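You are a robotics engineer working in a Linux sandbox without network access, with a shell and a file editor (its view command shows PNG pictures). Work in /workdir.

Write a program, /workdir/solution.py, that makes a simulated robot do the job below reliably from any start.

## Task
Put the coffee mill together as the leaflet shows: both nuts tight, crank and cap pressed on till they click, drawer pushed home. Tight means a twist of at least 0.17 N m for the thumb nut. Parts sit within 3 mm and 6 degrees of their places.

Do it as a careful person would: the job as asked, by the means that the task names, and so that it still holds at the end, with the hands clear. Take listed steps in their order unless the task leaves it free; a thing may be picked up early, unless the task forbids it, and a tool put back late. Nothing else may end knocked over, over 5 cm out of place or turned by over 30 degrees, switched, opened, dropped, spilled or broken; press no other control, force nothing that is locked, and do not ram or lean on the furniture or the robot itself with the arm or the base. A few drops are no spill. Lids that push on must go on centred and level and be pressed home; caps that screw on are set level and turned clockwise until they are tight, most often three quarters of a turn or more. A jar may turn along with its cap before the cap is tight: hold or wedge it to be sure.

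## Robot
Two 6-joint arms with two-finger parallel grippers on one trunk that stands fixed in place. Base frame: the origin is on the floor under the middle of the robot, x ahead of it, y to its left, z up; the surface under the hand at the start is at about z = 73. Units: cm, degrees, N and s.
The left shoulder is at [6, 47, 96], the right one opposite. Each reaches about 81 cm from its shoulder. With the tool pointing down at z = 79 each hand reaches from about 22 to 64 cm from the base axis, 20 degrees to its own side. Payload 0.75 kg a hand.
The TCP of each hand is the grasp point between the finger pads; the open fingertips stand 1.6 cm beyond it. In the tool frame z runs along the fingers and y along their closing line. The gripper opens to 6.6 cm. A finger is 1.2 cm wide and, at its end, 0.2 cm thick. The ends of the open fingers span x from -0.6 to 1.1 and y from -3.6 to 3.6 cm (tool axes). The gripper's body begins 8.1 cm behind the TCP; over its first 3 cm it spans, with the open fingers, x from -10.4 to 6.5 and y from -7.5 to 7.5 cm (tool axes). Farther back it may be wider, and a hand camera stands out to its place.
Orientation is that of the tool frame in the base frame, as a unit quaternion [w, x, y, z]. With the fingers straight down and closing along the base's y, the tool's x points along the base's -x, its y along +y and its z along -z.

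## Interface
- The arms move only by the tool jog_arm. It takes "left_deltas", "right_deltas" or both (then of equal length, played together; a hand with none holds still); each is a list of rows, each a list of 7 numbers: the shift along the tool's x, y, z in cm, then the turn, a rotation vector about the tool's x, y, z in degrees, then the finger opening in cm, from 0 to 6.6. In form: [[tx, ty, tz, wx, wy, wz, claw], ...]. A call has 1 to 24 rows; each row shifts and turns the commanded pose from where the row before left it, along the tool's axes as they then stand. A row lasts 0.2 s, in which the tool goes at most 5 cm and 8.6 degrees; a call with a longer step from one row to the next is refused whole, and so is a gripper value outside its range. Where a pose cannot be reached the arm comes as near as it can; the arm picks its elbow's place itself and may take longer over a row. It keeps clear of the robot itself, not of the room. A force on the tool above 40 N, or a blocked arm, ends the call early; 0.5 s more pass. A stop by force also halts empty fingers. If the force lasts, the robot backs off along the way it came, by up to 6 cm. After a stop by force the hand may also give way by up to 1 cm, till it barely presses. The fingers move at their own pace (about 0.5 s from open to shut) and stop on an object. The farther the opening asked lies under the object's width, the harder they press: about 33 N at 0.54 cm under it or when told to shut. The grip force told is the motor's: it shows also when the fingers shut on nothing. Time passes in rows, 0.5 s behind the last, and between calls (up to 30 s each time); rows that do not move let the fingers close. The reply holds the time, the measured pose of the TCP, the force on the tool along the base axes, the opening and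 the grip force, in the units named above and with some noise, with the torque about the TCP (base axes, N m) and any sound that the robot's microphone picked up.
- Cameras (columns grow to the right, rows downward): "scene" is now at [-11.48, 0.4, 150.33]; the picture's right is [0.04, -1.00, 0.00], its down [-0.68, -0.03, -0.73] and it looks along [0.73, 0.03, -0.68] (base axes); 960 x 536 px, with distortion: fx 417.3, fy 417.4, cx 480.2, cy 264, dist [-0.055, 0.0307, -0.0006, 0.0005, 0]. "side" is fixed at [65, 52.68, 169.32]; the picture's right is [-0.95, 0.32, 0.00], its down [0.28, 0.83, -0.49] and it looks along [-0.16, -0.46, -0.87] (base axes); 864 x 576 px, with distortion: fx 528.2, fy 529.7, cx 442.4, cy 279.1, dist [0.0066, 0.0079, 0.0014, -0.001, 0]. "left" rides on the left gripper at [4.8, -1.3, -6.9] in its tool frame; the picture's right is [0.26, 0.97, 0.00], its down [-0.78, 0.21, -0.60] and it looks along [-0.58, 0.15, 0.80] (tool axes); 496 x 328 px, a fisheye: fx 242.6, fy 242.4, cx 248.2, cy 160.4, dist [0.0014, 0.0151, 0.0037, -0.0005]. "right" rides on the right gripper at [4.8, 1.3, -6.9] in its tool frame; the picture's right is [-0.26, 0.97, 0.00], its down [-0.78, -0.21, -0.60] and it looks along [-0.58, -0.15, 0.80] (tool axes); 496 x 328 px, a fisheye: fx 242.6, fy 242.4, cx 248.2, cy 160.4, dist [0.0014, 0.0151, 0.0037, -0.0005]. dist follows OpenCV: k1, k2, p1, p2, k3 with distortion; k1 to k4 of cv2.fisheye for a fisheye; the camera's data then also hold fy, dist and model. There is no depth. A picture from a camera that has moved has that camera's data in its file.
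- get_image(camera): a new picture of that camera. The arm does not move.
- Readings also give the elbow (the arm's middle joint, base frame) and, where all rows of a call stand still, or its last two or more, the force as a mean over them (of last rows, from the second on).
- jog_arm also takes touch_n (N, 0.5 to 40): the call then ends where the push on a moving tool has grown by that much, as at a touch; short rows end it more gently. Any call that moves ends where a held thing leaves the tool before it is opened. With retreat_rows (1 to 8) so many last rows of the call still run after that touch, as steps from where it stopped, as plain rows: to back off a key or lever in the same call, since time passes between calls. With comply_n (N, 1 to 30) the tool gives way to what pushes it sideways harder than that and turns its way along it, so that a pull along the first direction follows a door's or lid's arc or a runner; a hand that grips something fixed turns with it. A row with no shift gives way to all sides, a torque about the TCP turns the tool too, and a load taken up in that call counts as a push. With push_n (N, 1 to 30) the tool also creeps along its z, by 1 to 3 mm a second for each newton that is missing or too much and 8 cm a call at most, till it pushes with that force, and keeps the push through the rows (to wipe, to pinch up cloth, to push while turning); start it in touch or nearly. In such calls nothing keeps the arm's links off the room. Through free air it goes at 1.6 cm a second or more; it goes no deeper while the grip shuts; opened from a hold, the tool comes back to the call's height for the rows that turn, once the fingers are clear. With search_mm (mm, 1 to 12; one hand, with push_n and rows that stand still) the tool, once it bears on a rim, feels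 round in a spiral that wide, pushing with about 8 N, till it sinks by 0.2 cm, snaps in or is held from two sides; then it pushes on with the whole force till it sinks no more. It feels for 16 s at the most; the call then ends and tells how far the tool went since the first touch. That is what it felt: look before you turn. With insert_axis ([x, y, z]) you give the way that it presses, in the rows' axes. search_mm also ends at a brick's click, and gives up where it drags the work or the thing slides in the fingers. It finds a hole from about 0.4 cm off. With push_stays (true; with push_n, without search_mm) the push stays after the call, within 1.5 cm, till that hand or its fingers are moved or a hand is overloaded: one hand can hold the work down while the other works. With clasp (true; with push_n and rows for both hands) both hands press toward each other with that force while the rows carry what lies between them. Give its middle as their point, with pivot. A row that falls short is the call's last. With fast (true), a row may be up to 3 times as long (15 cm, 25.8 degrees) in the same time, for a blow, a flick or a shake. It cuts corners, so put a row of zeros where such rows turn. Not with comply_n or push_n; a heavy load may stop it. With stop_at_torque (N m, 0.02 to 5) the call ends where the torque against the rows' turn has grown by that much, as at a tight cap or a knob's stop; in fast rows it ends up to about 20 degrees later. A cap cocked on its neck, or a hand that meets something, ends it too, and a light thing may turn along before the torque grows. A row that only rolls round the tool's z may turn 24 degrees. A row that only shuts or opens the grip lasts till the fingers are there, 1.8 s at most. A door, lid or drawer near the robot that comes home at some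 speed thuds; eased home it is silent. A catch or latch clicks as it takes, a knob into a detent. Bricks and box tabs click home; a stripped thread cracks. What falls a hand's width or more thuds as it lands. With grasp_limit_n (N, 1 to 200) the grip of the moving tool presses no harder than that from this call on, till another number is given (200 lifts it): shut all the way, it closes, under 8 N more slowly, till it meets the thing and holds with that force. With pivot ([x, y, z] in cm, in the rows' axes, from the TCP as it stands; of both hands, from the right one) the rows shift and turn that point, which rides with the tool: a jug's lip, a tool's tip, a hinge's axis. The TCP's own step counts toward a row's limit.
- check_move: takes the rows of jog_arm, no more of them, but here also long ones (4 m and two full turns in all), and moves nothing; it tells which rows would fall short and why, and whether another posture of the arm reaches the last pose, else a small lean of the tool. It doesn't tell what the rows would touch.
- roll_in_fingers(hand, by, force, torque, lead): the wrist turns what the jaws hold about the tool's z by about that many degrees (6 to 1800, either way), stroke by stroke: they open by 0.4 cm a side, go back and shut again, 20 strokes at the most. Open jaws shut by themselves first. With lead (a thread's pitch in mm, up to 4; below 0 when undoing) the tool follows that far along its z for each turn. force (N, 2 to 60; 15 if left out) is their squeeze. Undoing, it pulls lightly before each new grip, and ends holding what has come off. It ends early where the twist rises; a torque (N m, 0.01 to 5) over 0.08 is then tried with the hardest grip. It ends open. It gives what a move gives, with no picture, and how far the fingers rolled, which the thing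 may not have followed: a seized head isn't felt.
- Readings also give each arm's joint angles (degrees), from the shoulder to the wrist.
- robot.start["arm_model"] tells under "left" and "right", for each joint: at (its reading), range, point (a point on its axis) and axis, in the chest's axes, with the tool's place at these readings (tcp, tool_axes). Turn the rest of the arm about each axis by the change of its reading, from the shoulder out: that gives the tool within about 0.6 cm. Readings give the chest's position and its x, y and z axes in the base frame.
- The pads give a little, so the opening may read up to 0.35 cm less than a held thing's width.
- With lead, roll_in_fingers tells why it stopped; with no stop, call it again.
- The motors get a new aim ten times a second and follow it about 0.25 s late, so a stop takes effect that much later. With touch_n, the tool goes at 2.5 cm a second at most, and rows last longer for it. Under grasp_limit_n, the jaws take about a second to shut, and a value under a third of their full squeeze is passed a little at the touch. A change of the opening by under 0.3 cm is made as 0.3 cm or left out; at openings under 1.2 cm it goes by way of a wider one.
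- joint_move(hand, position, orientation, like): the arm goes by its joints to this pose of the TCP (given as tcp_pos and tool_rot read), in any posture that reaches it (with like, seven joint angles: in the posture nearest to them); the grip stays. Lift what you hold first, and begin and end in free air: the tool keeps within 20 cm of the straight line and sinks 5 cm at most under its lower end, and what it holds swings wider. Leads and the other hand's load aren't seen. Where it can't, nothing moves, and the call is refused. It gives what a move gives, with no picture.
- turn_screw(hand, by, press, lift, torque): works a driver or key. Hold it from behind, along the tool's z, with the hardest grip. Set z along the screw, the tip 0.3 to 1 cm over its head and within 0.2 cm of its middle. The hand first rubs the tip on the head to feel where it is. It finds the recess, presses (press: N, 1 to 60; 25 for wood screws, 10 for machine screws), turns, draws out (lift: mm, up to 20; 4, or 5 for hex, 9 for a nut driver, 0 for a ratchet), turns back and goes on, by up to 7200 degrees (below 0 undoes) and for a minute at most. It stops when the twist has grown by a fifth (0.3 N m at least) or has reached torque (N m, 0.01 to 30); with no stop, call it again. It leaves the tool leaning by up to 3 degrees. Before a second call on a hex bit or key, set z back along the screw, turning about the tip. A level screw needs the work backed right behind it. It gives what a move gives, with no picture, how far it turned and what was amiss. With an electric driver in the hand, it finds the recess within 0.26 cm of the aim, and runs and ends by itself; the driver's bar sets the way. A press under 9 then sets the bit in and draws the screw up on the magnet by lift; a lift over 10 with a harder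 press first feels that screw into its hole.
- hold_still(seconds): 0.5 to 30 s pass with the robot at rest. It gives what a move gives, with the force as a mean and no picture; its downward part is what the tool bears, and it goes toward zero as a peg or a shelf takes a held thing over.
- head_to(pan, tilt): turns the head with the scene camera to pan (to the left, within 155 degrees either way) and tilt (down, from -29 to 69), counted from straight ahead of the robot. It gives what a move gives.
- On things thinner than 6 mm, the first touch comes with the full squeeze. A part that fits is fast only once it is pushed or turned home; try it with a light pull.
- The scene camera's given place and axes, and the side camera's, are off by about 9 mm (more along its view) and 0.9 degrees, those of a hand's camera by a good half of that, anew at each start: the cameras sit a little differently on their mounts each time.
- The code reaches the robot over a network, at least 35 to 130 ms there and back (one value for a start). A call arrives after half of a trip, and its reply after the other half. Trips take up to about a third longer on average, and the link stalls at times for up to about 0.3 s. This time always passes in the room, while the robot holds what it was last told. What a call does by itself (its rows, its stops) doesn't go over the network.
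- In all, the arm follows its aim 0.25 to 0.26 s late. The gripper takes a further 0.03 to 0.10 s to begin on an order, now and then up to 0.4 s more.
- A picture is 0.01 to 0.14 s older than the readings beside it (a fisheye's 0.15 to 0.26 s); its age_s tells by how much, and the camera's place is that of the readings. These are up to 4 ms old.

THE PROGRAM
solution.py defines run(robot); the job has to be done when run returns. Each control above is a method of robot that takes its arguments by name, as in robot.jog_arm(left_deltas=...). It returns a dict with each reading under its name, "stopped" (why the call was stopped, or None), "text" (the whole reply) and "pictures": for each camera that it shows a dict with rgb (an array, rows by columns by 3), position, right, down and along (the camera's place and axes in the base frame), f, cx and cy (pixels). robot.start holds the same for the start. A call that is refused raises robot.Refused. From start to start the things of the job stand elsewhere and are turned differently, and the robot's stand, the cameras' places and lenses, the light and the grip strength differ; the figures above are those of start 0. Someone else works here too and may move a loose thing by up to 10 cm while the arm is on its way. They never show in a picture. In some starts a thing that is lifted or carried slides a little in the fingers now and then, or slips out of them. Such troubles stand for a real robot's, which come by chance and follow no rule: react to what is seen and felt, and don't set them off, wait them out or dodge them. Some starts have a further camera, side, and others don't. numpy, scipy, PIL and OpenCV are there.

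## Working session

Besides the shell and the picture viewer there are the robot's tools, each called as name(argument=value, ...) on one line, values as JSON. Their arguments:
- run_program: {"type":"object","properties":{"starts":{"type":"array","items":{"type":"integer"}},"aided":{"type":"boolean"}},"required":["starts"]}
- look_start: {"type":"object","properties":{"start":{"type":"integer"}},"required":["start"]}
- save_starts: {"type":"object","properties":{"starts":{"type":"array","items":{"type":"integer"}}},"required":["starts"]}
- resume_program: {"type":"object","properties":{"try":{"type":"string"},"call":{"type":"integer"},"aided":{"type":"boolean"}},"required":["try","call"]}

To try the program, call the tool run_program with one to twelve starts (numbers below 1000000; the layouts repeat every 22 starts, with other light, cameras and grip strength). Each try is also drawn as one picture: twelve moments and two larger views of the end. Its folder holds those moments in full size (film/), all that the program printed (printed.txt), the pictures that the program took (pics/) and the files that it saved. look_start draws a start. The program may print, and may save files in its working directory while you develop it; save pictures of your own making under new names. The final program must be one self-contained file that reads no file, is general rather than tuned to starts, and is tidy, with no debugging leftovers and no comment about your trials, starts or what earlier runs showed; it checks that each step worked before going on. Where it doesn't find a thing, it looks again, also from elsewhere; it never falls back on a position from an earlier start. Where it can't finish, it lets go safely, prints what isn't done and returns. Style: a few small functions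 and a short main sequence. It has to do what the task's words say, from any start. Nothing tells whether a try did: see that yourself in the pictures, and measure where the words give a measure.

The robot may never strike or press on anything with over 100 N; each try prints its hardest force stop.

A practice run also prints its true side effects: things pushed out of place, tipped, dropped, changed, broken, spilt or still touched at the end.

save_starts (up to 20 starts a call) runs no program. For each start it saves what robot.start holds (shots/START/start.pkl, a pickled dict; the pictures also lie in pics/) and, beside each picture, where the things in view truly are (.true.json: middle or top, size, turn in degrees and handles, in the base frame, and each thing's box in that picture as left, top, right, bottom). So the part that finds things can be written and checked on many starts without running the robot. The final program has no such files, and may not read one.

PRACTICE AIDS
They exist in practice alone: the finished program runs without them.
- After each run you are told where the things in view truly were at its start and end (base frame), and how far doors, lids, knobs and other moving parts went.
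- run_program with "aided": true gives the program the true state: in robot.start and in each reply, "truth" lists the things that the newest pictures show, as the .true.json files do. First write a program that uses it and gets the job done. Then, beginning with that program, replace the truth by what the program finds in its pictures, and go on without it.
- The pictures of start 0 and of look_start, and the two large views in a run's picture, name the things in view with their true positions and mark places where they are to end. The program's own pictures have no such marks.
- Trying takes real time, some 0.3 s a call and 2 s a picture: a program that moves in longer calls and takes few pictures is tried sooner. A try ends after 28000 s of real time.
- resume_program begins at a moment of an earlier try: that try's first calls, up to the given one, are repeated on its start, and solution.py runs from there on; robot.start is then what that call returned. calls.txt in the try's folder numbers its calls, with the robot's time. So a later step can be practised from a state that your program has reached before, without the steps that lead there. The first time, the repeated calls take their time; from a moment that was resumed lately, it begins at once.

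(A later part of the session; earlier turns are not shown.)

View /workdir/v/a.png

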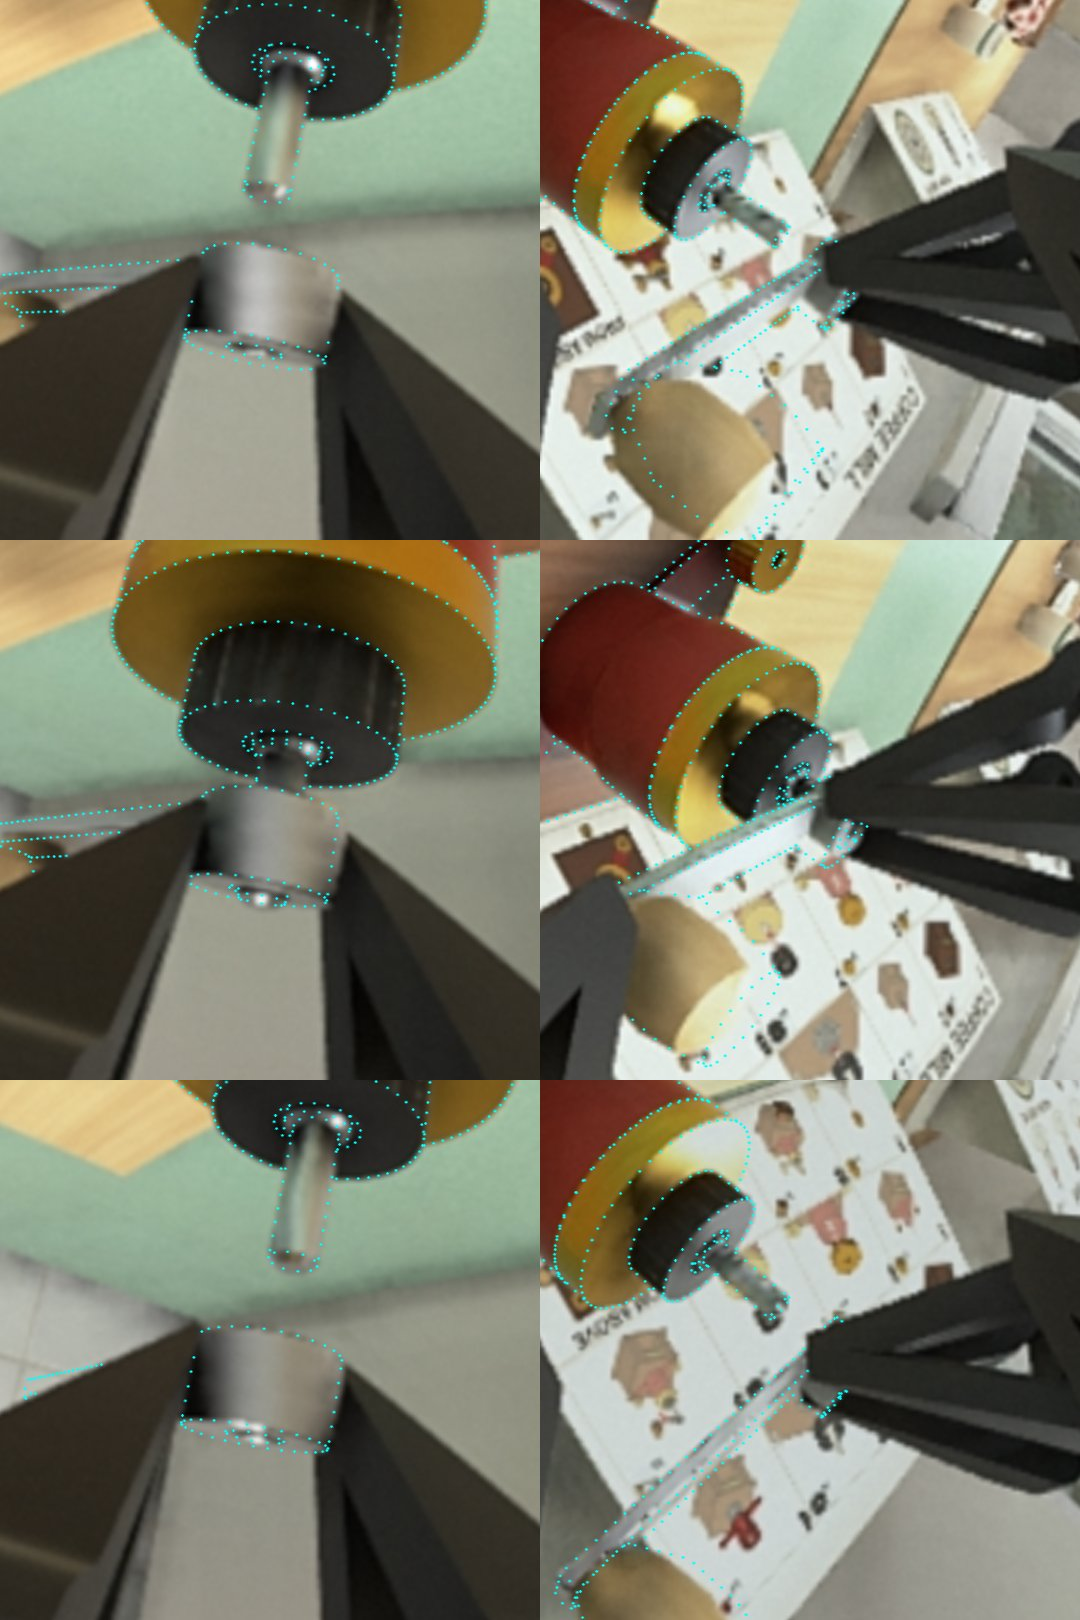

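```bash
cd /workdir && for r in runs/040_start*; do echo == $r; sed -n '/CHECKPOINT 7/,/CHECKPOINT 8/p' $r/log.txt | grep "measure mill\|sits\|pressed\|> pick\|  top" | head -24| sed 's/lean.*true/true/' | cut -c1-170 | tail -12; grep "  top" $r/log.txt | tail -1 | cut -c1-170; done 2>&1 | head -190
```

```text
== runs/040_start45
1015 1944  144 > pick left mill crank tilt 26 az -63 ^ depth 0.45
1056 1973  149 > pick right mill crank tilt 47 az 90 v depth 0.90
1092 1998  152 > pick left mill crank tilt 47 az -75 v depth 0.45
1114 2014  153   measure mill crank off [ 0.22  0.19  3.37  0.11 -0.43 -0.84] sup 0.58 box 0.60 true [ 0.1 -3.6 20.3] tilt 0 yaw -92.0 err [-0.02  0.02  0.06]
1119 2017  154   measure mill crank off [ 0.11  0.05  2.43 -0.04 -0.19 -0.45] sup 0.52 box 0.63 true [ 0.  -3.7 19.4] tilt 0 yaw -91.0 err [ 0.04 -0.05  0.03]
1125 2022  154   measure mill crank off [ 0.05 -0.04  1.56 -0.35 -0.13 -0.15] sup 0.53 box 0.64 true [ 0.1 -3.7 18.5] tilt 0 yaw -90.0 err [-0.06 -0.12  0.08]
1127 2024  155   measure mill crank off [ 0.13  0.01  1.53 -0.17  0.11 -0.39] sup 0.55 box 0.65 true [ 0.1 -3.7 18.5] tilt 0 yaw -90.0 err [ 0.01 -0.05  0.05]
1137 2032  155   measure mill crank off [ 0.14 -0.1   0.17  0.74  0.26 -0.17] sup 0.63 box 0.65 true [ 0.2 -3.9 17.1] tilt 1 yaw -91.0 err [-0.06  0.01  0.02]
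1142 2036  156   sits mill crank True [0.01 0.11] sup 0.59 347 true [ 0.1 -4.  17.1] tilt 2 yaw -88.0 err [-0.1   0.23 -0.09]
1150 2042  156   top [ 0.08 -0.07  0.1   2.08 -0.01  1.95] sup 0.54 true [ 0.1 -4.  17.1] tilt 2 yaw -88.0 err [ 0.11  0.11 -0.14]
1173 2055  156   pressed 1 13 right tilt 39 az 32 [-0.6, 0.8, 21.5]
1402 2243  177   top [ 0.03 -0.11  0.15  0.25  0.3  -0.  ] sup 0.62 true [ 0.1 -0.2 17.7] tilt 1 yaw -15.0 err [-0.07  0.08 -0.05]
== runs/040_start46
1191 2187  161 > pick left mill crank tilt 42 az 32 v depth 0.45
1213 2205  162   measure mill crank off [ 0.33 -0.2   3.3   7.87  7.53  2.17] sup 0.41 box 0.75 true [ 0.3 -3.8 19.9] tilt 11 yaw -88.0 err [ 0.25 -0.31 -0.14]
1216 2207  163   measure mill crank off [-0.31  0.3   2.5   4.93  3.9   2.1 ] sup 0.38 box 0.73 true [-0.2 -3.3 19.2] tilt 5 yaw -88.0 err [ 0.1  -0.27 -0.03]
1225 2212  163   measure mill crank off [-0.27  0.07  2.27 -0.49 -0.44  1.9 ] sup 0.53 box 0.76 true [-0.2 -3.6 19.3] tilt 1 yaw -90.0 err [ 0.   -0.02 -0.  ]
1229 2225  163   measure mill crank off [ 0.13 -0.11  0.29  0.69  0.09  2.78] sup 0.54 box 0.60 true [ 0.4 -3.9 17.3] tilt 1 yaw -90.0 err [-0.1   0.02 -0.06]
1231 2227  164   measure mill crank off [ 0.12 -0.09  0.34  0.59 -0.23  2.76] sup 0.56 box 0.62 true [ 0.4 -3.9 17.3] tilt 1 yaw -90.0 err [-0.11  0.02 -0.  ]
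1237 2232  164   measure mill crank off [-0.01  0.01  0.24  0.03 -0.21  0.81] sup 0.56 box 0.68 true [ 0.1 -3.8 17.3] tilt 1 yaw -92.0 err [-0.06  0.04 -0.06]
1242 2235  165   sits mill crank True [0.12 0.23] sup 0.50 387 true [ 0.1 -4.  17.1] tilt 1 yaw -92.0 err [-0.11  0.23  0.02]
1248 2239  165   top [ 0.03 -0.12  0.13  1.65 -0.38 -0.3 ] sup 0.53 true [ 0.1 -4.  17.1] tilt 1 yaw -92.0 err [-0.11  0.06 -0.07]
1276 2254  165   pressed 1 15 left tilt 39 az -33 [-9.6, 12.3, 21.6]
1348 2308  172   top [ 0.02 -0.08  0.14  0.35  0.28 -0.  ] sup 0.68 true [ 0.  -0.1 17.7] tilt 1 yaw 169.0 err [ 0.02  0.01 -0.06]
== runs/040_start47
1113 2109  163 > pick left mill crank tilt 24 az -2 ^ depth 0.45
1142 2132  168 > pick left mill crank tilt 40 az -82 ^ depth 0.45
1180 2159  171 > pick left mill crank tilt 41 az -90 ^ depth 0.45
1221 2187  174 > pick right mill crank tilt 31 az 103 ^ depth 0.45
1244 2203  175   measure mill crank off [ 0.08 -0.21  5.12  3.68 -0.66 -2.19] sup 0.50 box 0.81 true [-0.2 -3.9 21.9] tilt 3 yaw -99.0 err [ 0.11 -0.11 -0.03]
1257 2209  176   measure mill crank off [ 0.02 -0.03  2.47 -0.27 -0.18  0.12] sup 0.55 box 0.80 true [-0.2 -3.5 19.5] tilt 1 yaw -97.0 err [ 0.08 -0.09 -0.02]
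1263 2213  176   measure mill crank off [ 0.06 -0.05  1.64 -0.07 -0.04 -0.31] sup 0.52 box 0.81 true [-0.2 -3.6 18.6] tilt 1 yaw -98.0 err [ 0.12 -0.03  0.04]
1265 2215  177   measure mill crank off [-0.01  0.08  1.61 -0.11 -0.01 -0.21] sup 0.54 box 0.81 true [-0.2 -3.6 18.6] tilt 1 yaw -98.0 err [ 0.13 -0.05  0.02]
1275 2224  177   measure mill crank off [ 0.11  0.1   0.2  -0.07  0.46 -0.2 ] sup 0.54 box 0.80 true [ 0.  -3.6 17.2] tilt 1 yaw -98.0 err [ 0.06 -0.03  0.01]
1280 2228  178   sits mill crank True [0.09 0.17] sup 0.54 354 true [-0.1 -4.  17.1] tilt 2 yaw -98.0 err [ 0.11  0.27 -0.01]
1287 2233  178   top [ 0.01 -0.06  0.15  3.11  2.02  0.76] sup 0.55 true [-0.1 -4.  17.1] tilt 2 yaw -98.0 err [ 0.23  0.13 -0.16]
1312 2245  178   pressed 1 12 right tilt 49 az 40 [2.8, 1.6, 20.2]
1376 2294  184   top [ 0.01 -0.1   0.16  0.85  0.28 -0.  ] sup 0.59 true [-0.1 -0.3 17.7] tilt 2 yaw 125.0 err [ 0.08  0.2  -0.04]
== runs/040_start48
1231 2216  163   sits mill crank False [0.69 0.24] sup 0.42 342 true [ 0.5 -4.  17.4] tilt 6 yaw -82.0 err [-0.28 -0.02  0.24]
1244 2228  166   sits mill crank False [0.52 0.07] sup 0.67 313 true [ 0.5 -4.  17.4] tilt 6 yaw -82.0 err [ 0.07  0.12 -0.31]
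1245 2229  166 > pick left mill crank tilt 44 az -47 v depth 0.90
1266 2243  167   measure mill crank off [ 0.12 -0.3   3.4  -0.85 -0.16  0.8 ] sup 0.36 box 0.52 true [ 0.7 -3.7 20.3] tilt 1 yaw -80.0 err [-0.54 -0.26  0.16]
1271 2245  167   measure mill crank off [-0.12 -0.01  2.25 -0.49 -0.06  1.91] sup 0.41 box 0.55 true [ 0.4 -3.4 19.1] tilt 2 yaw -81.0 err [-0.4  -0.28  0.19]
1277 2250  168   measure mill crank off [-0.09  0.02  2.27  0.41 -0.19  1.66] sup 0.42 box 0.53 true [ 0.5 -3.6 19.1] tilt 2 yaw -83.0 err [-0.35 -0.17  0.15]
1281 2258  168   measure mill crank off [ 0.15 -0.22  0.24 -0.78 -0.8   2.87] sup 0.52 box 0.55 true [ 0.6 -3.7 17.3] tilt 0 yaw -83.0 err [-0.22 -0.27 -0.01]
1283 2260  169   measure mill crank off [ 0.22 -0.22  0.29 -0.81 -0.71  3.26] sup 0.51 box 0.56 true [ 0.6 -3.7 17.3] tilt 0 yaw -83.0 err [-0.18 -0.26  0.05]
1288 2265  169   measure mill crank off [ 0.13 -0.24  1.29 -0.18 -0.67 -0.06] sup 0.46 box 0.54 true [ 0.3 -3.7 18.3] tilt 1 yaw -86.0 err [-0.2 -0.3 -0. ]
1293 2268  170   sits mill crank True [0.25 0.2 ] sup 0.41 285 true [ 0.3 -4.  17.7] tilt 8 yaw -86.0 err [-0.3   0.23 -0.5 ]
1299 2272  170   top [-0.   -0.06  0.16 -0.37 -1.69  2.88] sup 0.25 true [ 0.3 -4.  17.7] tilt 8 yaw -86.0 err [-0.16  0.18 -0.52]
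1332 2295  170   pressed 1 16 left tilt 42 az -30 [6.0, -2.7, 25.9]
1299 2272  170   top [-0.   -0.06  0.16 -0.37 -1.69  2.88] sup 0.25 true [ 0.3 -4.  17.7] tilt 8 yaw -86.0 err [-0.16  0.18 -0.52]
== runs/040_start49
1056 2033  157 > pick left mill crank tilt 49 az -76 v depth 0.90
1094 2062  160 > pick right mill crank tilt 37 az 164 ^ depth 0.45
1120 2077  161   measure mill crank off [-0.06 -0.02  3.72  2.89  2.47 -0.62] sup 0.50 box 0.77 true [-0.  -3.8 20.7] tilt 1 yaw -100.0 err [ 0.04 -0.15 -0.15]
1124 2080  161   measure mill crank off [-0.12 -0.04  2.58 -0.14  0.62 -0.3 ] sup 0.52 box 0.77 true [-0.  -3.8 19.7] tilt 3 yaw -100.0 err [ 0.03 -0.1  -0.11]
1133 2087  162   measure mill crank off [-0.02 -0.08  1.41 -0.34 -1.6   0.  ] sup 0.50 box 0.77 true [ 0.2 -3.8 18.6] tilt 3 yaw -100.0 err [-0.06 -0.03 -0.19]
1135 2090  163   measure mill crank off [ 0.14 -0.12  1.38 -0.57 -2.08  0.03] sup 0.50 box 0.77 true [ 0.2 -3.8 18.6] tilt 3 yaw -100.0 err [-0.08 -0.03 -0.21]
1144 2097  163   measure mill crank off [ 0.04 -0.01  0.15  2.29 -1.26  0.27] sup 0.49 box 0.79 true [ 0.1 -3.7 17.2] tilt 0 yaw -99.0 err [-0.02 -0.09 -0.21]
1149 2102  164   sits mill crank True [0.06 0.15] sup 0.56 329 true [ 0.1 -3.9 17.1] tilt 1 yaw -99.0 err [-0.09  0.17 -0.04]
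1157 2109  164   top [ 0.16  0.02  0.11  2.21 -2.07  1.17] sup 0.61 true [ 0.1 -3.9 17.1] tilt 1 yaw -99.0 err [ 0.09  0.13 -0.14]
1181 2123  164   pressed 1 14 right tilt 39 az 33 [-6.9, -7.7, 21.7]
1251 2182  171   top [-0.05 -0.11  0.22  0.57  0.11 -0.  ] sup 0.71 true [ 0.1 -0.3 17.7] tilt 1 yaw 154.0 err [-0.1   0.18  0.02]
== runs/040_start50
1017 1961  133 > pick left mill crank tilt 47 az 29 v depth 0.45
1041 1981  134   measure mill crank off [ 0.05  0.14  3.2   1.14 -0.2  -1.14] sup 0.34 box 0.57 true [-0.1 -3.6 20. ] tilt 2 yaw -91.0 err [ 0.04 -0.04  0.13]
1046 1984  135   measure mill crank off [-0.15  0.04  2.52  0.49  0.59 -0.5 ] sup 0.49 box 0.60 true [-0.2 -3.7 19.4] tilt 2 yaw -90.0 err [ 0.01 -0.01  0.09]
1052 1989  135   measure mill crank off [-0.02  0.02  1.58  0.29  0.36  0.71] sup 0.48 box 0.59 true [ 0.  -3.6 18.5] tilt 1 yaw -89.0 err [-0.04 -0.09  0.06]
1054 1992  136   measure mill crank off [-0.09  0.09  1.54  0.41  0.21  1.15] sup 0.45 box 0.59 true [ 0.  -3.6 18.5] tilt 1 yaw -89.0 err [-0.01 -0.08  0.02]
1063 2001  137   measure mill crank off [ 0.04  0.05  0.21 -0.18  0.32 -0.54] sup 0.56 box 0.58 true [ 0.1 -3.7 17.2] tilt 0 yaw -91.0 err [-0.09 -0.02  0.02]
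1068 2006  137   sits mill crank True [-0.01  0.11] sup 0.55 347 true [ 0.1 -3.9 17.1] tilt 1 yaw -90.0 err [-0.1   0.13 -0.1 ]
1075 2012  138   top [ 0.07  0.01  0.1   2.63 -0.45  0.83] sup 0.55 true [ 0.1 -3.9 17.1] tilt 1 yaw -90.0 err [ 0.02  0.07 -0.17]
1104 2032  138   pressed 1 21 right tilt 39 az 38 [9.0, 8.4, 24.1]
1169 2089  145   top [-0.02 -0.08  0.18  0.43  0.09 -0.  ] sup 0.63 true [ 0.1 -0.2 17.7] tilt 1 yaw -65.0 err [-0.12  0.11 -0.02]
== runs/040_start51
1358 2317  230 > pick left mill crank tilt 10 az 39 ^ depth 0.45
1393 2342  234 > pick right mill crank tilt 55 az 89 v depth 0.90
1429 2366  236 > pick right mill crank tilt 43 az 90 ^ depth 0.45
1459 2384  237   measure mill crank off [ 0.12  0.01  3.53  1.94  0.06 -0.06] sup 0.52 box 0.75 true [-0.1 -3.7 20.6] tilt 3 yaw -96.0 err [ 0.11 -0.09 -0.2 ]
1464 2387  238   measure mill crank off [-0.03 -0.05  2.34  0.21  0.5  -0.08] sup 0.54 box 0.77 true [-0.3 -3.8 19.6] tilt 4 yaw -96.0 err [ 0.08 -0.03 -0.27]
1471 2392  238   measure mill crank off [-0.23  0.04  1.79 -0.48 -0.14  0.08] sup 0.53 box 0.76 true [-0.2 -3.7 19. ] tilt 4 yaw -96.0 err [-0.01 -0.06 -0.18]
1473 2394  239   measure mill crank off [-0.19  0.    1.79 -0.34 -0.1   0.06] sup 0.54 box 0.77 true [-0.2 -3.7 19. ] tilt 4 yaw -96.0 err [ 0.03 -0.03 -0.18]
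1483 2403  239   measure mill crank off [-0.08  0.05  0.19 -0.44  1.03 -0.  ] sup 0.55 box 0.78 true [-0.1 -3.7 17.2] tilt 1 yaw -96.0 err [0.05 0.02 0.02]
1488 2408  240   sits mill crank True [0.07 0.18] sup 0.60 305 true [ 0.  -4.1 17.1] tilt 2 yaw -96.0 err [-0.03  0.35 -0.03]
1496 2413  240   top [ 0.08 -0.07  0.15  2.58 -1.21  0.21] sup 0.56 true [ 0.  -4.1 17.1] tilt 2 yaw -96.0 err [ 0.03  0.21 -0.12]
1519 2426  240   pressed 1 13 right tilt 40 az 34 [1.5, 2.6, 23.0]
1590 2474  246   top [ 0.02 -0.09  0.14  0.2   0.25 -0.  ] sup 0.62 true [ 0.  -0.3 17.7] tilt 2 yaw -91.0 err [-0.    0.21 -0.06]
== runs/040_start55
1152 2146  158 > pick left mill crank tilt 51 az 14 v depth 0.90
1188 2171  160 > pick right mill crank tilt 30 az 105 ^ depth 0.45
1211 2185  161   measure mill crank off [-0.1  -0.18  3.65  0.82  1.05  0.07] sup 0.54 box 0.73 true [ 0.  -3.9 20.6] tilt 1 yaw -98.0 err [-0.05 -0.04  0.  ]
1216 2187  161   measure mill crank off [-0.17  0.02  2.39 -0.68  0.46  0.03] sup 0.57 box 0.74 true [-0.1 -3.7 19.4] tilt 1 yaw -98.0 err [-0.03 -0.05  0.03]
1220 2191  162   measure mill crank off [-0.13  0.03  1.6  -0.01  0.49  0.1 ] sup 0.54 box 0.75 true [-0.1 -3.7 18.6] tilt 1 yaw -98.0 err [ 0.05 -0.07  0.01]
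1222 2193  162   measure mill crank off [-0.05 -0.03  1.54 -0.12  0.12 -0.07] sup 0.56 box 0.74 true [-0.1 -3.7 18.6] tilt 1 yaw -98.0 err [ 0.04 -0.05 -0.05]
1232 2200  163   measure mill crank off [ 0.03  0.04  0.18  0.52  0.35 -0.14] sup 0.54 box 0.77 true [-0.1 -3.8 17.2] tilt 0 yaw -98.0 err [ 0.09  0.1  -0.05]
1237 2205  163   sits mill crank True [0.09 0.11] sup 0.61 345 true [ 0.  -3.9 17.1] tilt 1 yaw -98.0 err [-0.05  0.16 -0.01]
1245 2210  164   top [ 0.05 -0.    0.1   2.63 -0.64 -0.19] sup 0.57 true [ 0.  -3.9 17.1] tilt 1 yaw -98.0 err [-0.03  0.09 -0.18]
1267 2221  164   pressed 1 12 right tilt 30 az 34 [6.5, 5.1, 24.3]
1346 2278  170   top [ 0.02 -0.1   0.14  1.11  0.41 -0.  ] sup 0.62 true [ 0.  -0.3 17.7] tilt 2 yaw -141.0 err [-0.02  0.17 -0.06]
== runs/040_start57
 956 2024  136 > pick left mill crank tilt 36 az -84 v depth 0.45
 992 2055  141 > pick right mill crank tilt 45 az 121 v depth 0.45
1026 2078  143 > pick left mill crank tilt 55 az -104 v depth 0.45
1052 2101  145   measure mill crank off [ 0.26 -0.11  3.64 -0.06 -0.76 -0.28] sup 0.51 box 0.51 true [ 0.1 -3.8 20.6] tilt 1 yaw -87.0 err [ 0.04 -0.03  0.04]
1057 2104  145   measure mill crank off [0.04 0.03 2.71 0.01 0.45 0.91] sup 0.48 box 0.50 true [ 0.  -3.7 19.7] tilt 1 yaw -87.0 err [0.01 0.01 0.01]
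1065 2111  147   measure mill crank off [ 0.14 -0.19  1.65 -4.38 -3.91  1.29] sup 0.52 box 0.55 true [-0.1 -3.6 18.9] tilt 5 yaw -87.0 err [ 0.07 -0.13  0.03]
1067 2113  147   measure mill crank off [-0.04 -0.02  1.61 -4.31 -3.47  2.39] sup 0.54 box 0.55 true [-0.1 -3.6 18.8] tilt 5 yaw -87.0 err [ 0.06 -0.05  0.09]
1073 2121  148   measure mill crank off [ 0.26 -0.19  1.16 -7.02 -4.49  1.13] sup 0.50 box 0.56 true [ 0.2 -3.7 18.5] tilt 6 yaw -86.0 err [-0.05 -0.03  0.11]
1078 2129  149   sits mill crank False [0.99 0.23] sup 0.52 416 true [ 0.1 -3.5 18.5] tilt 7 yaw -86.0 err [ 0.07  0.13 -0.12]
== runs/040_start59
1010 1870  144 > pick left mill crank tilt 8 az -18 v depth 0.45
1048 1895  148 > pick left mill crank tilt 50 az -120 v depth 0.90
1086 1919  151 > pick right mill crank tilt 37 az 134 ^ depth 0.45
1108 1933  152   measure mill crank off [-0.01  0.04  3.77  0.31  2.42 -0.19] sup 0.58 box 0.62 true [ 0.1 -3.7 20.8] tilt 2 yaw -95.0 err [ 0.01 -0.1  -0.03]
1112 1935  152   measure mill crank off [-0.02 -0.03  2.54 -0.64  0.76  0.35] sup 0.57 box 0.62 true [ 0.1 -3.7 19.5] tilt 1 yaw -95.0 err [-0.02 -0.14  0.09]
1121 1941  153   measure mill crank off [ 0.02  0.05  1.55  0.29 -0.66 -0.2 ] sup 0.58 box 0.62 true [ 0.1 -3.7 18.5] tilt 1 yaw -95.0 err [-0.03 -0.13  0.03]
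1123 1943  154   measure mill crank off [ 0.11 -0.06  1.55  0.3  -0.07 -0.22] sup 0.58 box 0.61 true [ 0.1 -3.7 18.5] tilt 1 yaw -95.0 err [-0.02 -0.12  0.03]
1132 1949  154   measure mill crank off [-0.02  0.06  0.19 -0.09  0.95 -0.06] sup 0.57 box 0.63 true [ 0.  -3.6 17.2] tilt 1 yaw -95.0 err [-0.01 -0.09 -0.  ]
1137 1953  155   sits mill crank True [0.08 0.12] sup 0.59 365 true [ 0.  -3.8 17.1] tilt 1 yaw -95.0 err [-0.03  0.04 -0.02]
1146 1960  155   top [ 0.07  0.01  0.09  3.11 -1.01  0.83] sup 0.60 true [ 0.  -3.8 17.1] tilt 1 yaw -95.0 err [ 0.07 -0.03 -0.21]
1168 1972  155   pressed 1 12 right tilt 33 az 35 [0.5, 0.2, 22.0]
1232 2026  162   top [-0.01 -0.07  0.16  0.43  0.34 -0.  ] sup 0.66 true [ 0.1 -0.1 17.7] tilt 1 yaw 98.0 err [-0.12  0.01 -0.04]
== runs/040_start64
1042 2009  137 > pick left mill crank tilt 39 az -67 v depth 0.90
1080 2037  141 > pick right mill crank tilt 31 az 162 ^ depth 0.45
1101 2052  142   measure mill crank off [ 0.16 -0.04  3.54  2.08 -1.34 -0.22] sup 0.52 box 0.59 true [ 0.  -3.6 20.6] tilt 1 yaw -93.0 err [ 0.11 -0.17 -0.2 ]
1107 2055  142   measure mill crank off [-0.15  0.17  2.42  0.06  0.04  0.13] sup 0.54 box 0.60 true [-0.1 -3.5 19.6] tilt 3 yaw -92.0 err [ 0.07 -0.15 -0.18]
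1113 2059  143   measure mill crank off [ 0.07 -0.11  1.72 -0.14 -0.14  0.16] sup 0.55 box 0.60 true [ 0.  -3.8 18.9] tilt 3 yaw -92.0 err [ 0.11 -0.08 -0.17]
1115 2061  143   measure mill crank off [ 0.13 -0.13  1.68 -0.29 -0.26  0.17] sup 0.55 box 0.61 true [ 0.  -3.8 18.9] tilt 3 yaw -92.0 err [ 0.1  -0.08 -0.2 ]
1126 2070  144   measure mill crank off [ 0.08  0.02  0.18  0.1  -0.75  1.14] sup 0.57 box 0.62 true [-0.1 -3.7 17.2] tilt 0 yaw -92.0 err [ 0.2  -0.04 -0.03]
1131 2075  145   sits mill crank True [0.09 0.11] sup 0.57 310 true [ 0.  -3.8 17.1] tilt 1 yaw -92.0 err [-0.03  0.03 -0.01]
1140 2082  145   top [ 0.1   0.01  0.1   2.36 -1.55  1.43] sup 0.54 true [ 0.  -3.8 17.1] tilt 1 yaw -92.0 err [ 0.12 -0.02 -0.16]
1161 2094  145   pressed 1 11 right tilt 26 az 25 [-4.7, -2.8, 22.4]
1227 2159  152   top [ 0.05 -0.07  0.43  0.2   0.11 -0.  ] sup 0.58 true [ 0.2 -0.2 17.9] tilt 16 yaw -45.0 err [-0.15  0.12  0.03]
== runs/040_start65
 993 1866  136 > pick left mill crank tilt 49 az -93 v depth 0.90
1034 1892  139 > pick right mill crank tilt 32 az 118 ^ depth 0.45
1054 1907  140   measure mill crank off [-0.16 -0.39  3.63 -1.33  1.41 -0.14] sup 0.55 box 0.78 true [-0.2 -3.9 20.7] tilt 2 yaw -90.0 err [ 0.06 -0.06  0.01]
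1061 1911  140   measure mill crank off [-0.15  0.24  2.36 -0.51  0.9   0.11] sup 0.52 box 0.79 true [-0.1 -3.6 19.3] tilt 1 yaw -90.0 err [-0.01  0.06  0.09]
1066 1915  141   measure mill crank off [-0.01  0.03  1.6   0.1   0.06  0.55] sup 0.58 box 0.79 true [-0.1 -3.8 18.6] tilt 0 yaw -90.0 err [ 0.18 -0.04 -0.01]
1068 1916  141   measure mill crank off [ 0.01 -0.13  1.61 -0.3   0.47  0.48] sup 0.57 box 0.80 true [-0.1 -3.8 18.6] tilt 0 yaw -90.0 err [ 0.12 -0.09  0.02]
1077 1923  142   measure mill crank off [ 0.05  0.06  0.26 -0.39 -0.21  0.39] sup 0.58 box 0.81 true [-0.1 -3.6 17.2] tilt 1 yaw -90.0 err [ 0.13 -0.1   0.09]
1082 1927  142   sits mill crank True [0.1  0.15] sup 0.51 234 true [-0.1 -4.  17.1] tilt 2 yaw -90.0 err [0.07 0.23 0.  ]
1090 1932  143   top [ 0.06 -0.    0.09  3.58 -2.   -0.86] sup 0.57 true [-0.1 -4.  17.1] tilt 2 yaw -90.0 err [ 0.02  0.14 -0.25]
1112 1945  143   pressed 1 12 right tilt 27 az 36 [3.9, 3.0, 25.1]
1212 2036  158   top [ 0.04 -0.09  0.12  0.89  0.21 -0.  ] sup 0.67 true [ 0.1 -0.3 17.7] tilt 2 yaw -59.0 err [-0.05  0.19 -0.08]
```

```bash
cd /workdir && for r in runs/040_start* runs/038_start*; do grep -n -B1 -A7 "search_mm" $r/log.txt | grep "jog\|followed" | sed "s/{'push_n.*} pos/SEARCH pos/; s/M \[[^]]*\]//" | cut -c1-250 | sed "s|^|${r:5} |"; echo; done | grep -v '^$' | head -90
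```

```text
040_start45 1001: 605 1369  111    jog r 3 claw 0.0 SEARCH pos [59.82, -9.62, 85.21] F [4.3, 2.8, 0.5]  gap 2.33 32.7 !!['the right tool went since the first touch: [-0.12, 0.16, -0.68]', 'stopped in row 3 (right hand): it sank and bears again, or is held from t
040_start45 1002- 606 1370  111    jog r 2 claw 0.0  pos [59.82, -9.63, 85.26] F [-1.5, -0.8, -5.2]  gap 2.33 33.0 
040_start45 1007- 611 1376  112    jog r 1 claw 0.0  pos [59.85, -9.62, 85.2] F [11.1, 4.2, -1.3]  gap 2.33 33.2 
040_start45 1008- 612 1377  112    jog r 1 claw 0.0  pos [59.84, -9.63, 85.2] F [4.0, 2.7, -3.1]  gap 2.33 33.3 
040_start45 1994:1222 2102  161    jog r 3 claw 0.0 SEARCH pos [54.95, -5.16, 93.23] F [-2.1, -3.8, -0.2]  gap 1.68 33.0 !!['the right tool went since the first touch: [-0.09, -0.48, -0.85]', 'stopped in row 3 (right hand): it sank and bears again, or is held fr
040_start45 1995-1223 2103  161    jog r 2 claw 0.0  pos [55.03, -5.12, 93.43] F [4.7, 6.6, -4.1]  gap 1.68 32.8 
040_start45 2000-1228 2111  162    jog r 1 claw 0.0  pos [55.1, -4.78, 94.25] F [-7.1, -7.2, -1.5]  gap 1.68 33.2 
040_start45 2001-1229 2111  162    jog r 1 claw 0.0  pos [55.08, -4.79, 94.47] F [-9.3, -10.3, -1.3]  gap 1.68 33.0 
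040_start46 2142:1226 2222  163    jog l 3 claw 0.0 SEARCH pos [55.11, 0.29, 91.93] F [-2.8, 2.8, 0.1]  gap 1.88 32.0 !!['the left tool went since the first touch: [0.53, -0.22, -2.06]', 'stopped in row 3 (left hand): it sank and bears again, or is held from two
040_start46 2143-1227 2223  163    jog l 2 claw 0.0  pos [55.1, 0.21, 92.0] F [-0.9, -0.5, -6.8]  gap 1.88 31.6 
040_start46 2148-1232 2228  164    jog l 1 claw 0.0  pos [55.14, 0.24, 92.18] F [6.2, -5.3, -3.4]  gap 1.88 31.9 
040_start46 2149-1233 2229  164    jog l 1 claw 0.0  pos [55.12, 0.29, 92.13] F [7.4, -5.6, -1.8]  gap 1.88 32.0 
040_start48 2176:1278 2254  168    jog l 3 claw 0.0 SEARCH pos [55.04, -0.15, 90.7] F [-3.6, 2.5, -0.1]  gap 1.87 33.0 !!['the left tool went since the first touch: [0.08, -0.09, -2.1]', 'stopped in row 3 (left hand): it sank and bears again, or is held from two
040_start48 2177-1279 2255  168    jog l 2 claw 0.0  pos [55.02, -0.2, 90.78] F [2.6, -2.0, -5.4]  gap 1.87 33.5 
040_start48 2182-1284 2262  169    jog l 1 claw 0.0  pos [55.02, -0.12, 91.02] F [-6.2, 3.9, -4.2]  gap 1.87 32.8 
040_start48 2183-1285 2262  169    jog l 1 claw 0.0  pos [54.97, -0.08, 91.54] F [-10.3, 8.2, -2.0]  gap 1.87 32.9 
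040_start49 989: 597 1422  117    jog r 3 claw 0.0 SEARCH pos [59.68, -5.85, 85.19] F [15.1, 10.9, 6.7]  gap 2.33 28.5 !!['the right tool went since the first touch: [-0.31, -1.06, -0.07]']
040_start49 990- 598 1423  117    jog r 2 claw 0.0  pos [59.65, -5.9, 85.22] F [15.4, 9.8, -0.2]  gap 2.33 27.6 
040_start49 996- 601 1427  118    jog l 2 claw 6.6  pos [52.59, 5.7, 90.6] F [1.5, -0.5, -1.3]  gap 6.6 0.0 
040_start55 419: 295  660   94    jog r 3 claw 0.0 SEARCH pos [54.88, -5.7, 87.94] F [-3.7, -3.9, -0.2]  gap 5.72 32.7 !!['the right tool went since the first touch: [-0.69, -0.44, -1.21]', 'stopped in row 3 (right hand): it sank and bears again, or is held from
040_start55 420- 296  661   94    jog r 2 claw 0.0  pos [54.86, -5.63, 88.06] F [-1.2, -0.4, -4.9]  gap 5.72 32.7 
040_start55 424- 299  667   95    jog l 2 claw 6.6  pos [55.4, 4.23, 86.83] F [-4.4, 1.9, 0.1]  gap 6.59 0.1 
040_start55 425- 300  676   96    jog l 24 claw 6.6  pos [39.14, 34.2, 102.82] F [9.1, -3.0, 1.3]  gap 6.59 0.0 
040_start55 426- 301  678   96    jog l 6 claw 6.6  pos [33.2, 40.46, 104.13] F [7.7, -2.8, 1.6]  gap 6.59 0.2 
040_start64 514: 357  719   98    jog r 3 claw 0.0 SEARCH pos [50.45, -5.5, 84.48] F [-1.8, -0.7, 1.8]  gap 2.35 32.4 !!['the right tool went since the first touch: [-0.06, -0.05, -0.58]', 'stopped in row 3 (right hand): it sank and bears again, or is held from 
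040_start64 515- 358  720   98    jog r 2 claw 0.0  pos [50.44, -5.51, 84.49] F [0.3, -1.1, -6.7]  gap 2.35 33.3 
040_start64 520- 363  726   99    jog r 1 claw 0.0  pos [50.62, -5.25, 85.21] F [-5.5, -8.2, 1.5]  gap 2.35 33.0 
040_start64 521- 364  726   99    jog r 1 claw 0.0  pos [50.6, -5.22, 85.45] F [-6.2, -9.2, 0.6]  gap 2.35 33.1 
040_start64 2023:1206 2139  150    jog r 3 claw 0.0 SEARCH pos [55.31, -11.28, 92.94] F [-1.7, -1.7, 1.8]  gap 1.7 33.2 !!['the right tool went since the first touch: [0.07, -0.38, -0.85]', 'stopped in row 3 (right hand): it sank and bears again, or is held from
040_start64 2024-1207 2140  150    jog r 2 claw 0.0  pos [55.39, -11.24, 93.13] F [3.5, 4.3, -4.4]  gap 1.7 32.8 
040_start64 2029-1212 2149  151    jog r 1 claw 0.0  pos [55.41, -11.05, 93.5] F [-6.0, -5.5, -2.7]  gap 1.7 33.3 
040_start64 2030-1213 2149  151    jog r 1 claw 0.0  pos [55.44, -11.0, 93.7] F [-6.4, -7.1, -0.5]  gap 1.7 32.6 
038_start36 419: 302  486   54    jog r 3 claw 0.0 SEARCH pos [55.47, 1.09, 86.95] F [0.3, -1.6, -1.1]  gap 5.72 32.7 !!['the right tool went since the first touch: [-0.08, -0.21, -2.32]', 'stopped in row 3 (right hand): it sank and bears again, or is held from 
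038_start36 420- 303  487   54    jog r 2 claw 0.0  pos [55.52, 1.1, 87.06] F [6.7, 8.4, -7.2]  gap 5.72 32.9 
038_start36 424- 306  490   55    jog l 2 claw 6.6  pos [53.7, 10.14, 88.26] F [-3.1, 1.3, -0.5]  gap 6.55 0.1 
038_start36 425- 307  494   55    jog l 9 claw 6.6  pos [53.88, 10.79, 94.96] F [3.4, -2.4, -4.3]  gap 6.55 0.0 
038_start36 426- 307  494   55    followed left q [-33.  35.  63. -13.  58.  97.] miss [ 0.29  0.57 -0.64 -0.24  0.17  0.21] [ 0.29  0.08 -0.18]
038_start36 451: 329  541   56    jog r 3 claw 0.0 SEARCH pos [55.65, 1.1, 86.89] F [1.4, 0.7, 6.9]  gap 5.67 31.7 !!['the right tool went since the first touch: [-0.03, -0.2, -0.23]']
038_start36 452- 330  542   56    jog r 2 claw 0.0  pos [55.63, 1.1, 86.86] F [2.6, 1.5, -2.7]  gap 5.67 31.9 
038_start36 457- 335  550   58    jog r 1 claw 0.0  pos [55.51, 1.15, 86.92] F [-1.4, -3.5, 4.4]  gap 5.67 31.4 
038_start36 458- 336  551   58    jog r 1 claw 0.0  pos [55.51, 1.16, 86.91] F [-3.8, -6.5, 6.4]  gap 5.67 31.6 
038_start36 2053:1226 2338  116    jog l 3 claw 0.0 SEARCH pos [55.06, -0.36, 92.3] F [-8.2, 6.2, -0.4]  gap 1.87 33.1 !!['the left tool went since the first touch: [0.39, -0.05, -2.1]', 'stopped in row 3 (left hand): it sank and bears again, or is held from two
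038_start36 2054-1227 2339  116    jog l 2 claw 0.0  pos [55.22, -0.49, 92.6] F [10.9, -7.2, -3.3]  gap 1.87 32.9 
038_start36 2059-1232 2344  117    jog l 1 claw 0.0  pos [55.02, -0.46, 93.13] F [16.6, -12.7, -2.2]  gap 1.87 33.1 
038_start36 2060-1233 2344  117    jog l 1 claw 0.0  pos [54.98, -0.29, 93.32] F [16.6, -13.0, -2.3]  gap 1.87 33.0 
038_start36 2187:1324 2406  122    jog r 3 claw 0.0 SEARCH pos [54.56, -0.13, 92.73] F [-3.4, -5.0, -0.2]  gap 1.66 33.2 !!['the right tool went since the first touch: [-0.12, -0.54, -0.85]', 'stopped in row 3 (right hand): it sank and bears again, or is held fr
038_start36 2188-1325 2407  122    jog r 2 claw 0.0  pos [54.62, -0.15, 92.83] F [5.4, 7.0, -4.8]  gap 1.66 32.9 
038_start36 2193-1330 2415  123    jog r 1 claw 0.0  pos [54.69, 0.13, 93.66] F [-7.3, -7.3, -2.0]  gap 1.66 33.1 
038_start36 2194-1331 2416  123    jog r 1 claw 0.0  pos [54.67, 0.13, 93.79] F [-7.9, -9.6, -2.3]  gap 1.66 33.2 
038_start37 581: 420  643   72    jog l 3 claw 0.0 SEARCH pos [50.23, 0.18, 84.96] F [1.7, -3.4, -0.3]  gap 2.34 33.3 !!['the left tool went since the first touch: [-0.44, -0.09, -0.71]', 'stopped in row 3 (left hand): it sank and bears again, or is held from tw
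038_start37 582- 421  645   72    jog l 2 claw 0.0  pos [50.22, 0.18, 84.96] F [0.4, -0.9, -7.1]  gap 2.34 33.3 
038_start37 587- 426  651   73    jog l 1 claw 0.0  pos [50.25, 0.15, 85.05] F [-1.4, -0.3, -3.0]  gap 2.34 32.8 
038_start37 588- 427  652   73    jog l 1 claw 0.0  pos [50.27, 0.17, 84.94] F [2.0, -5.3, -1.1]  gap 2.34 32.6 
```

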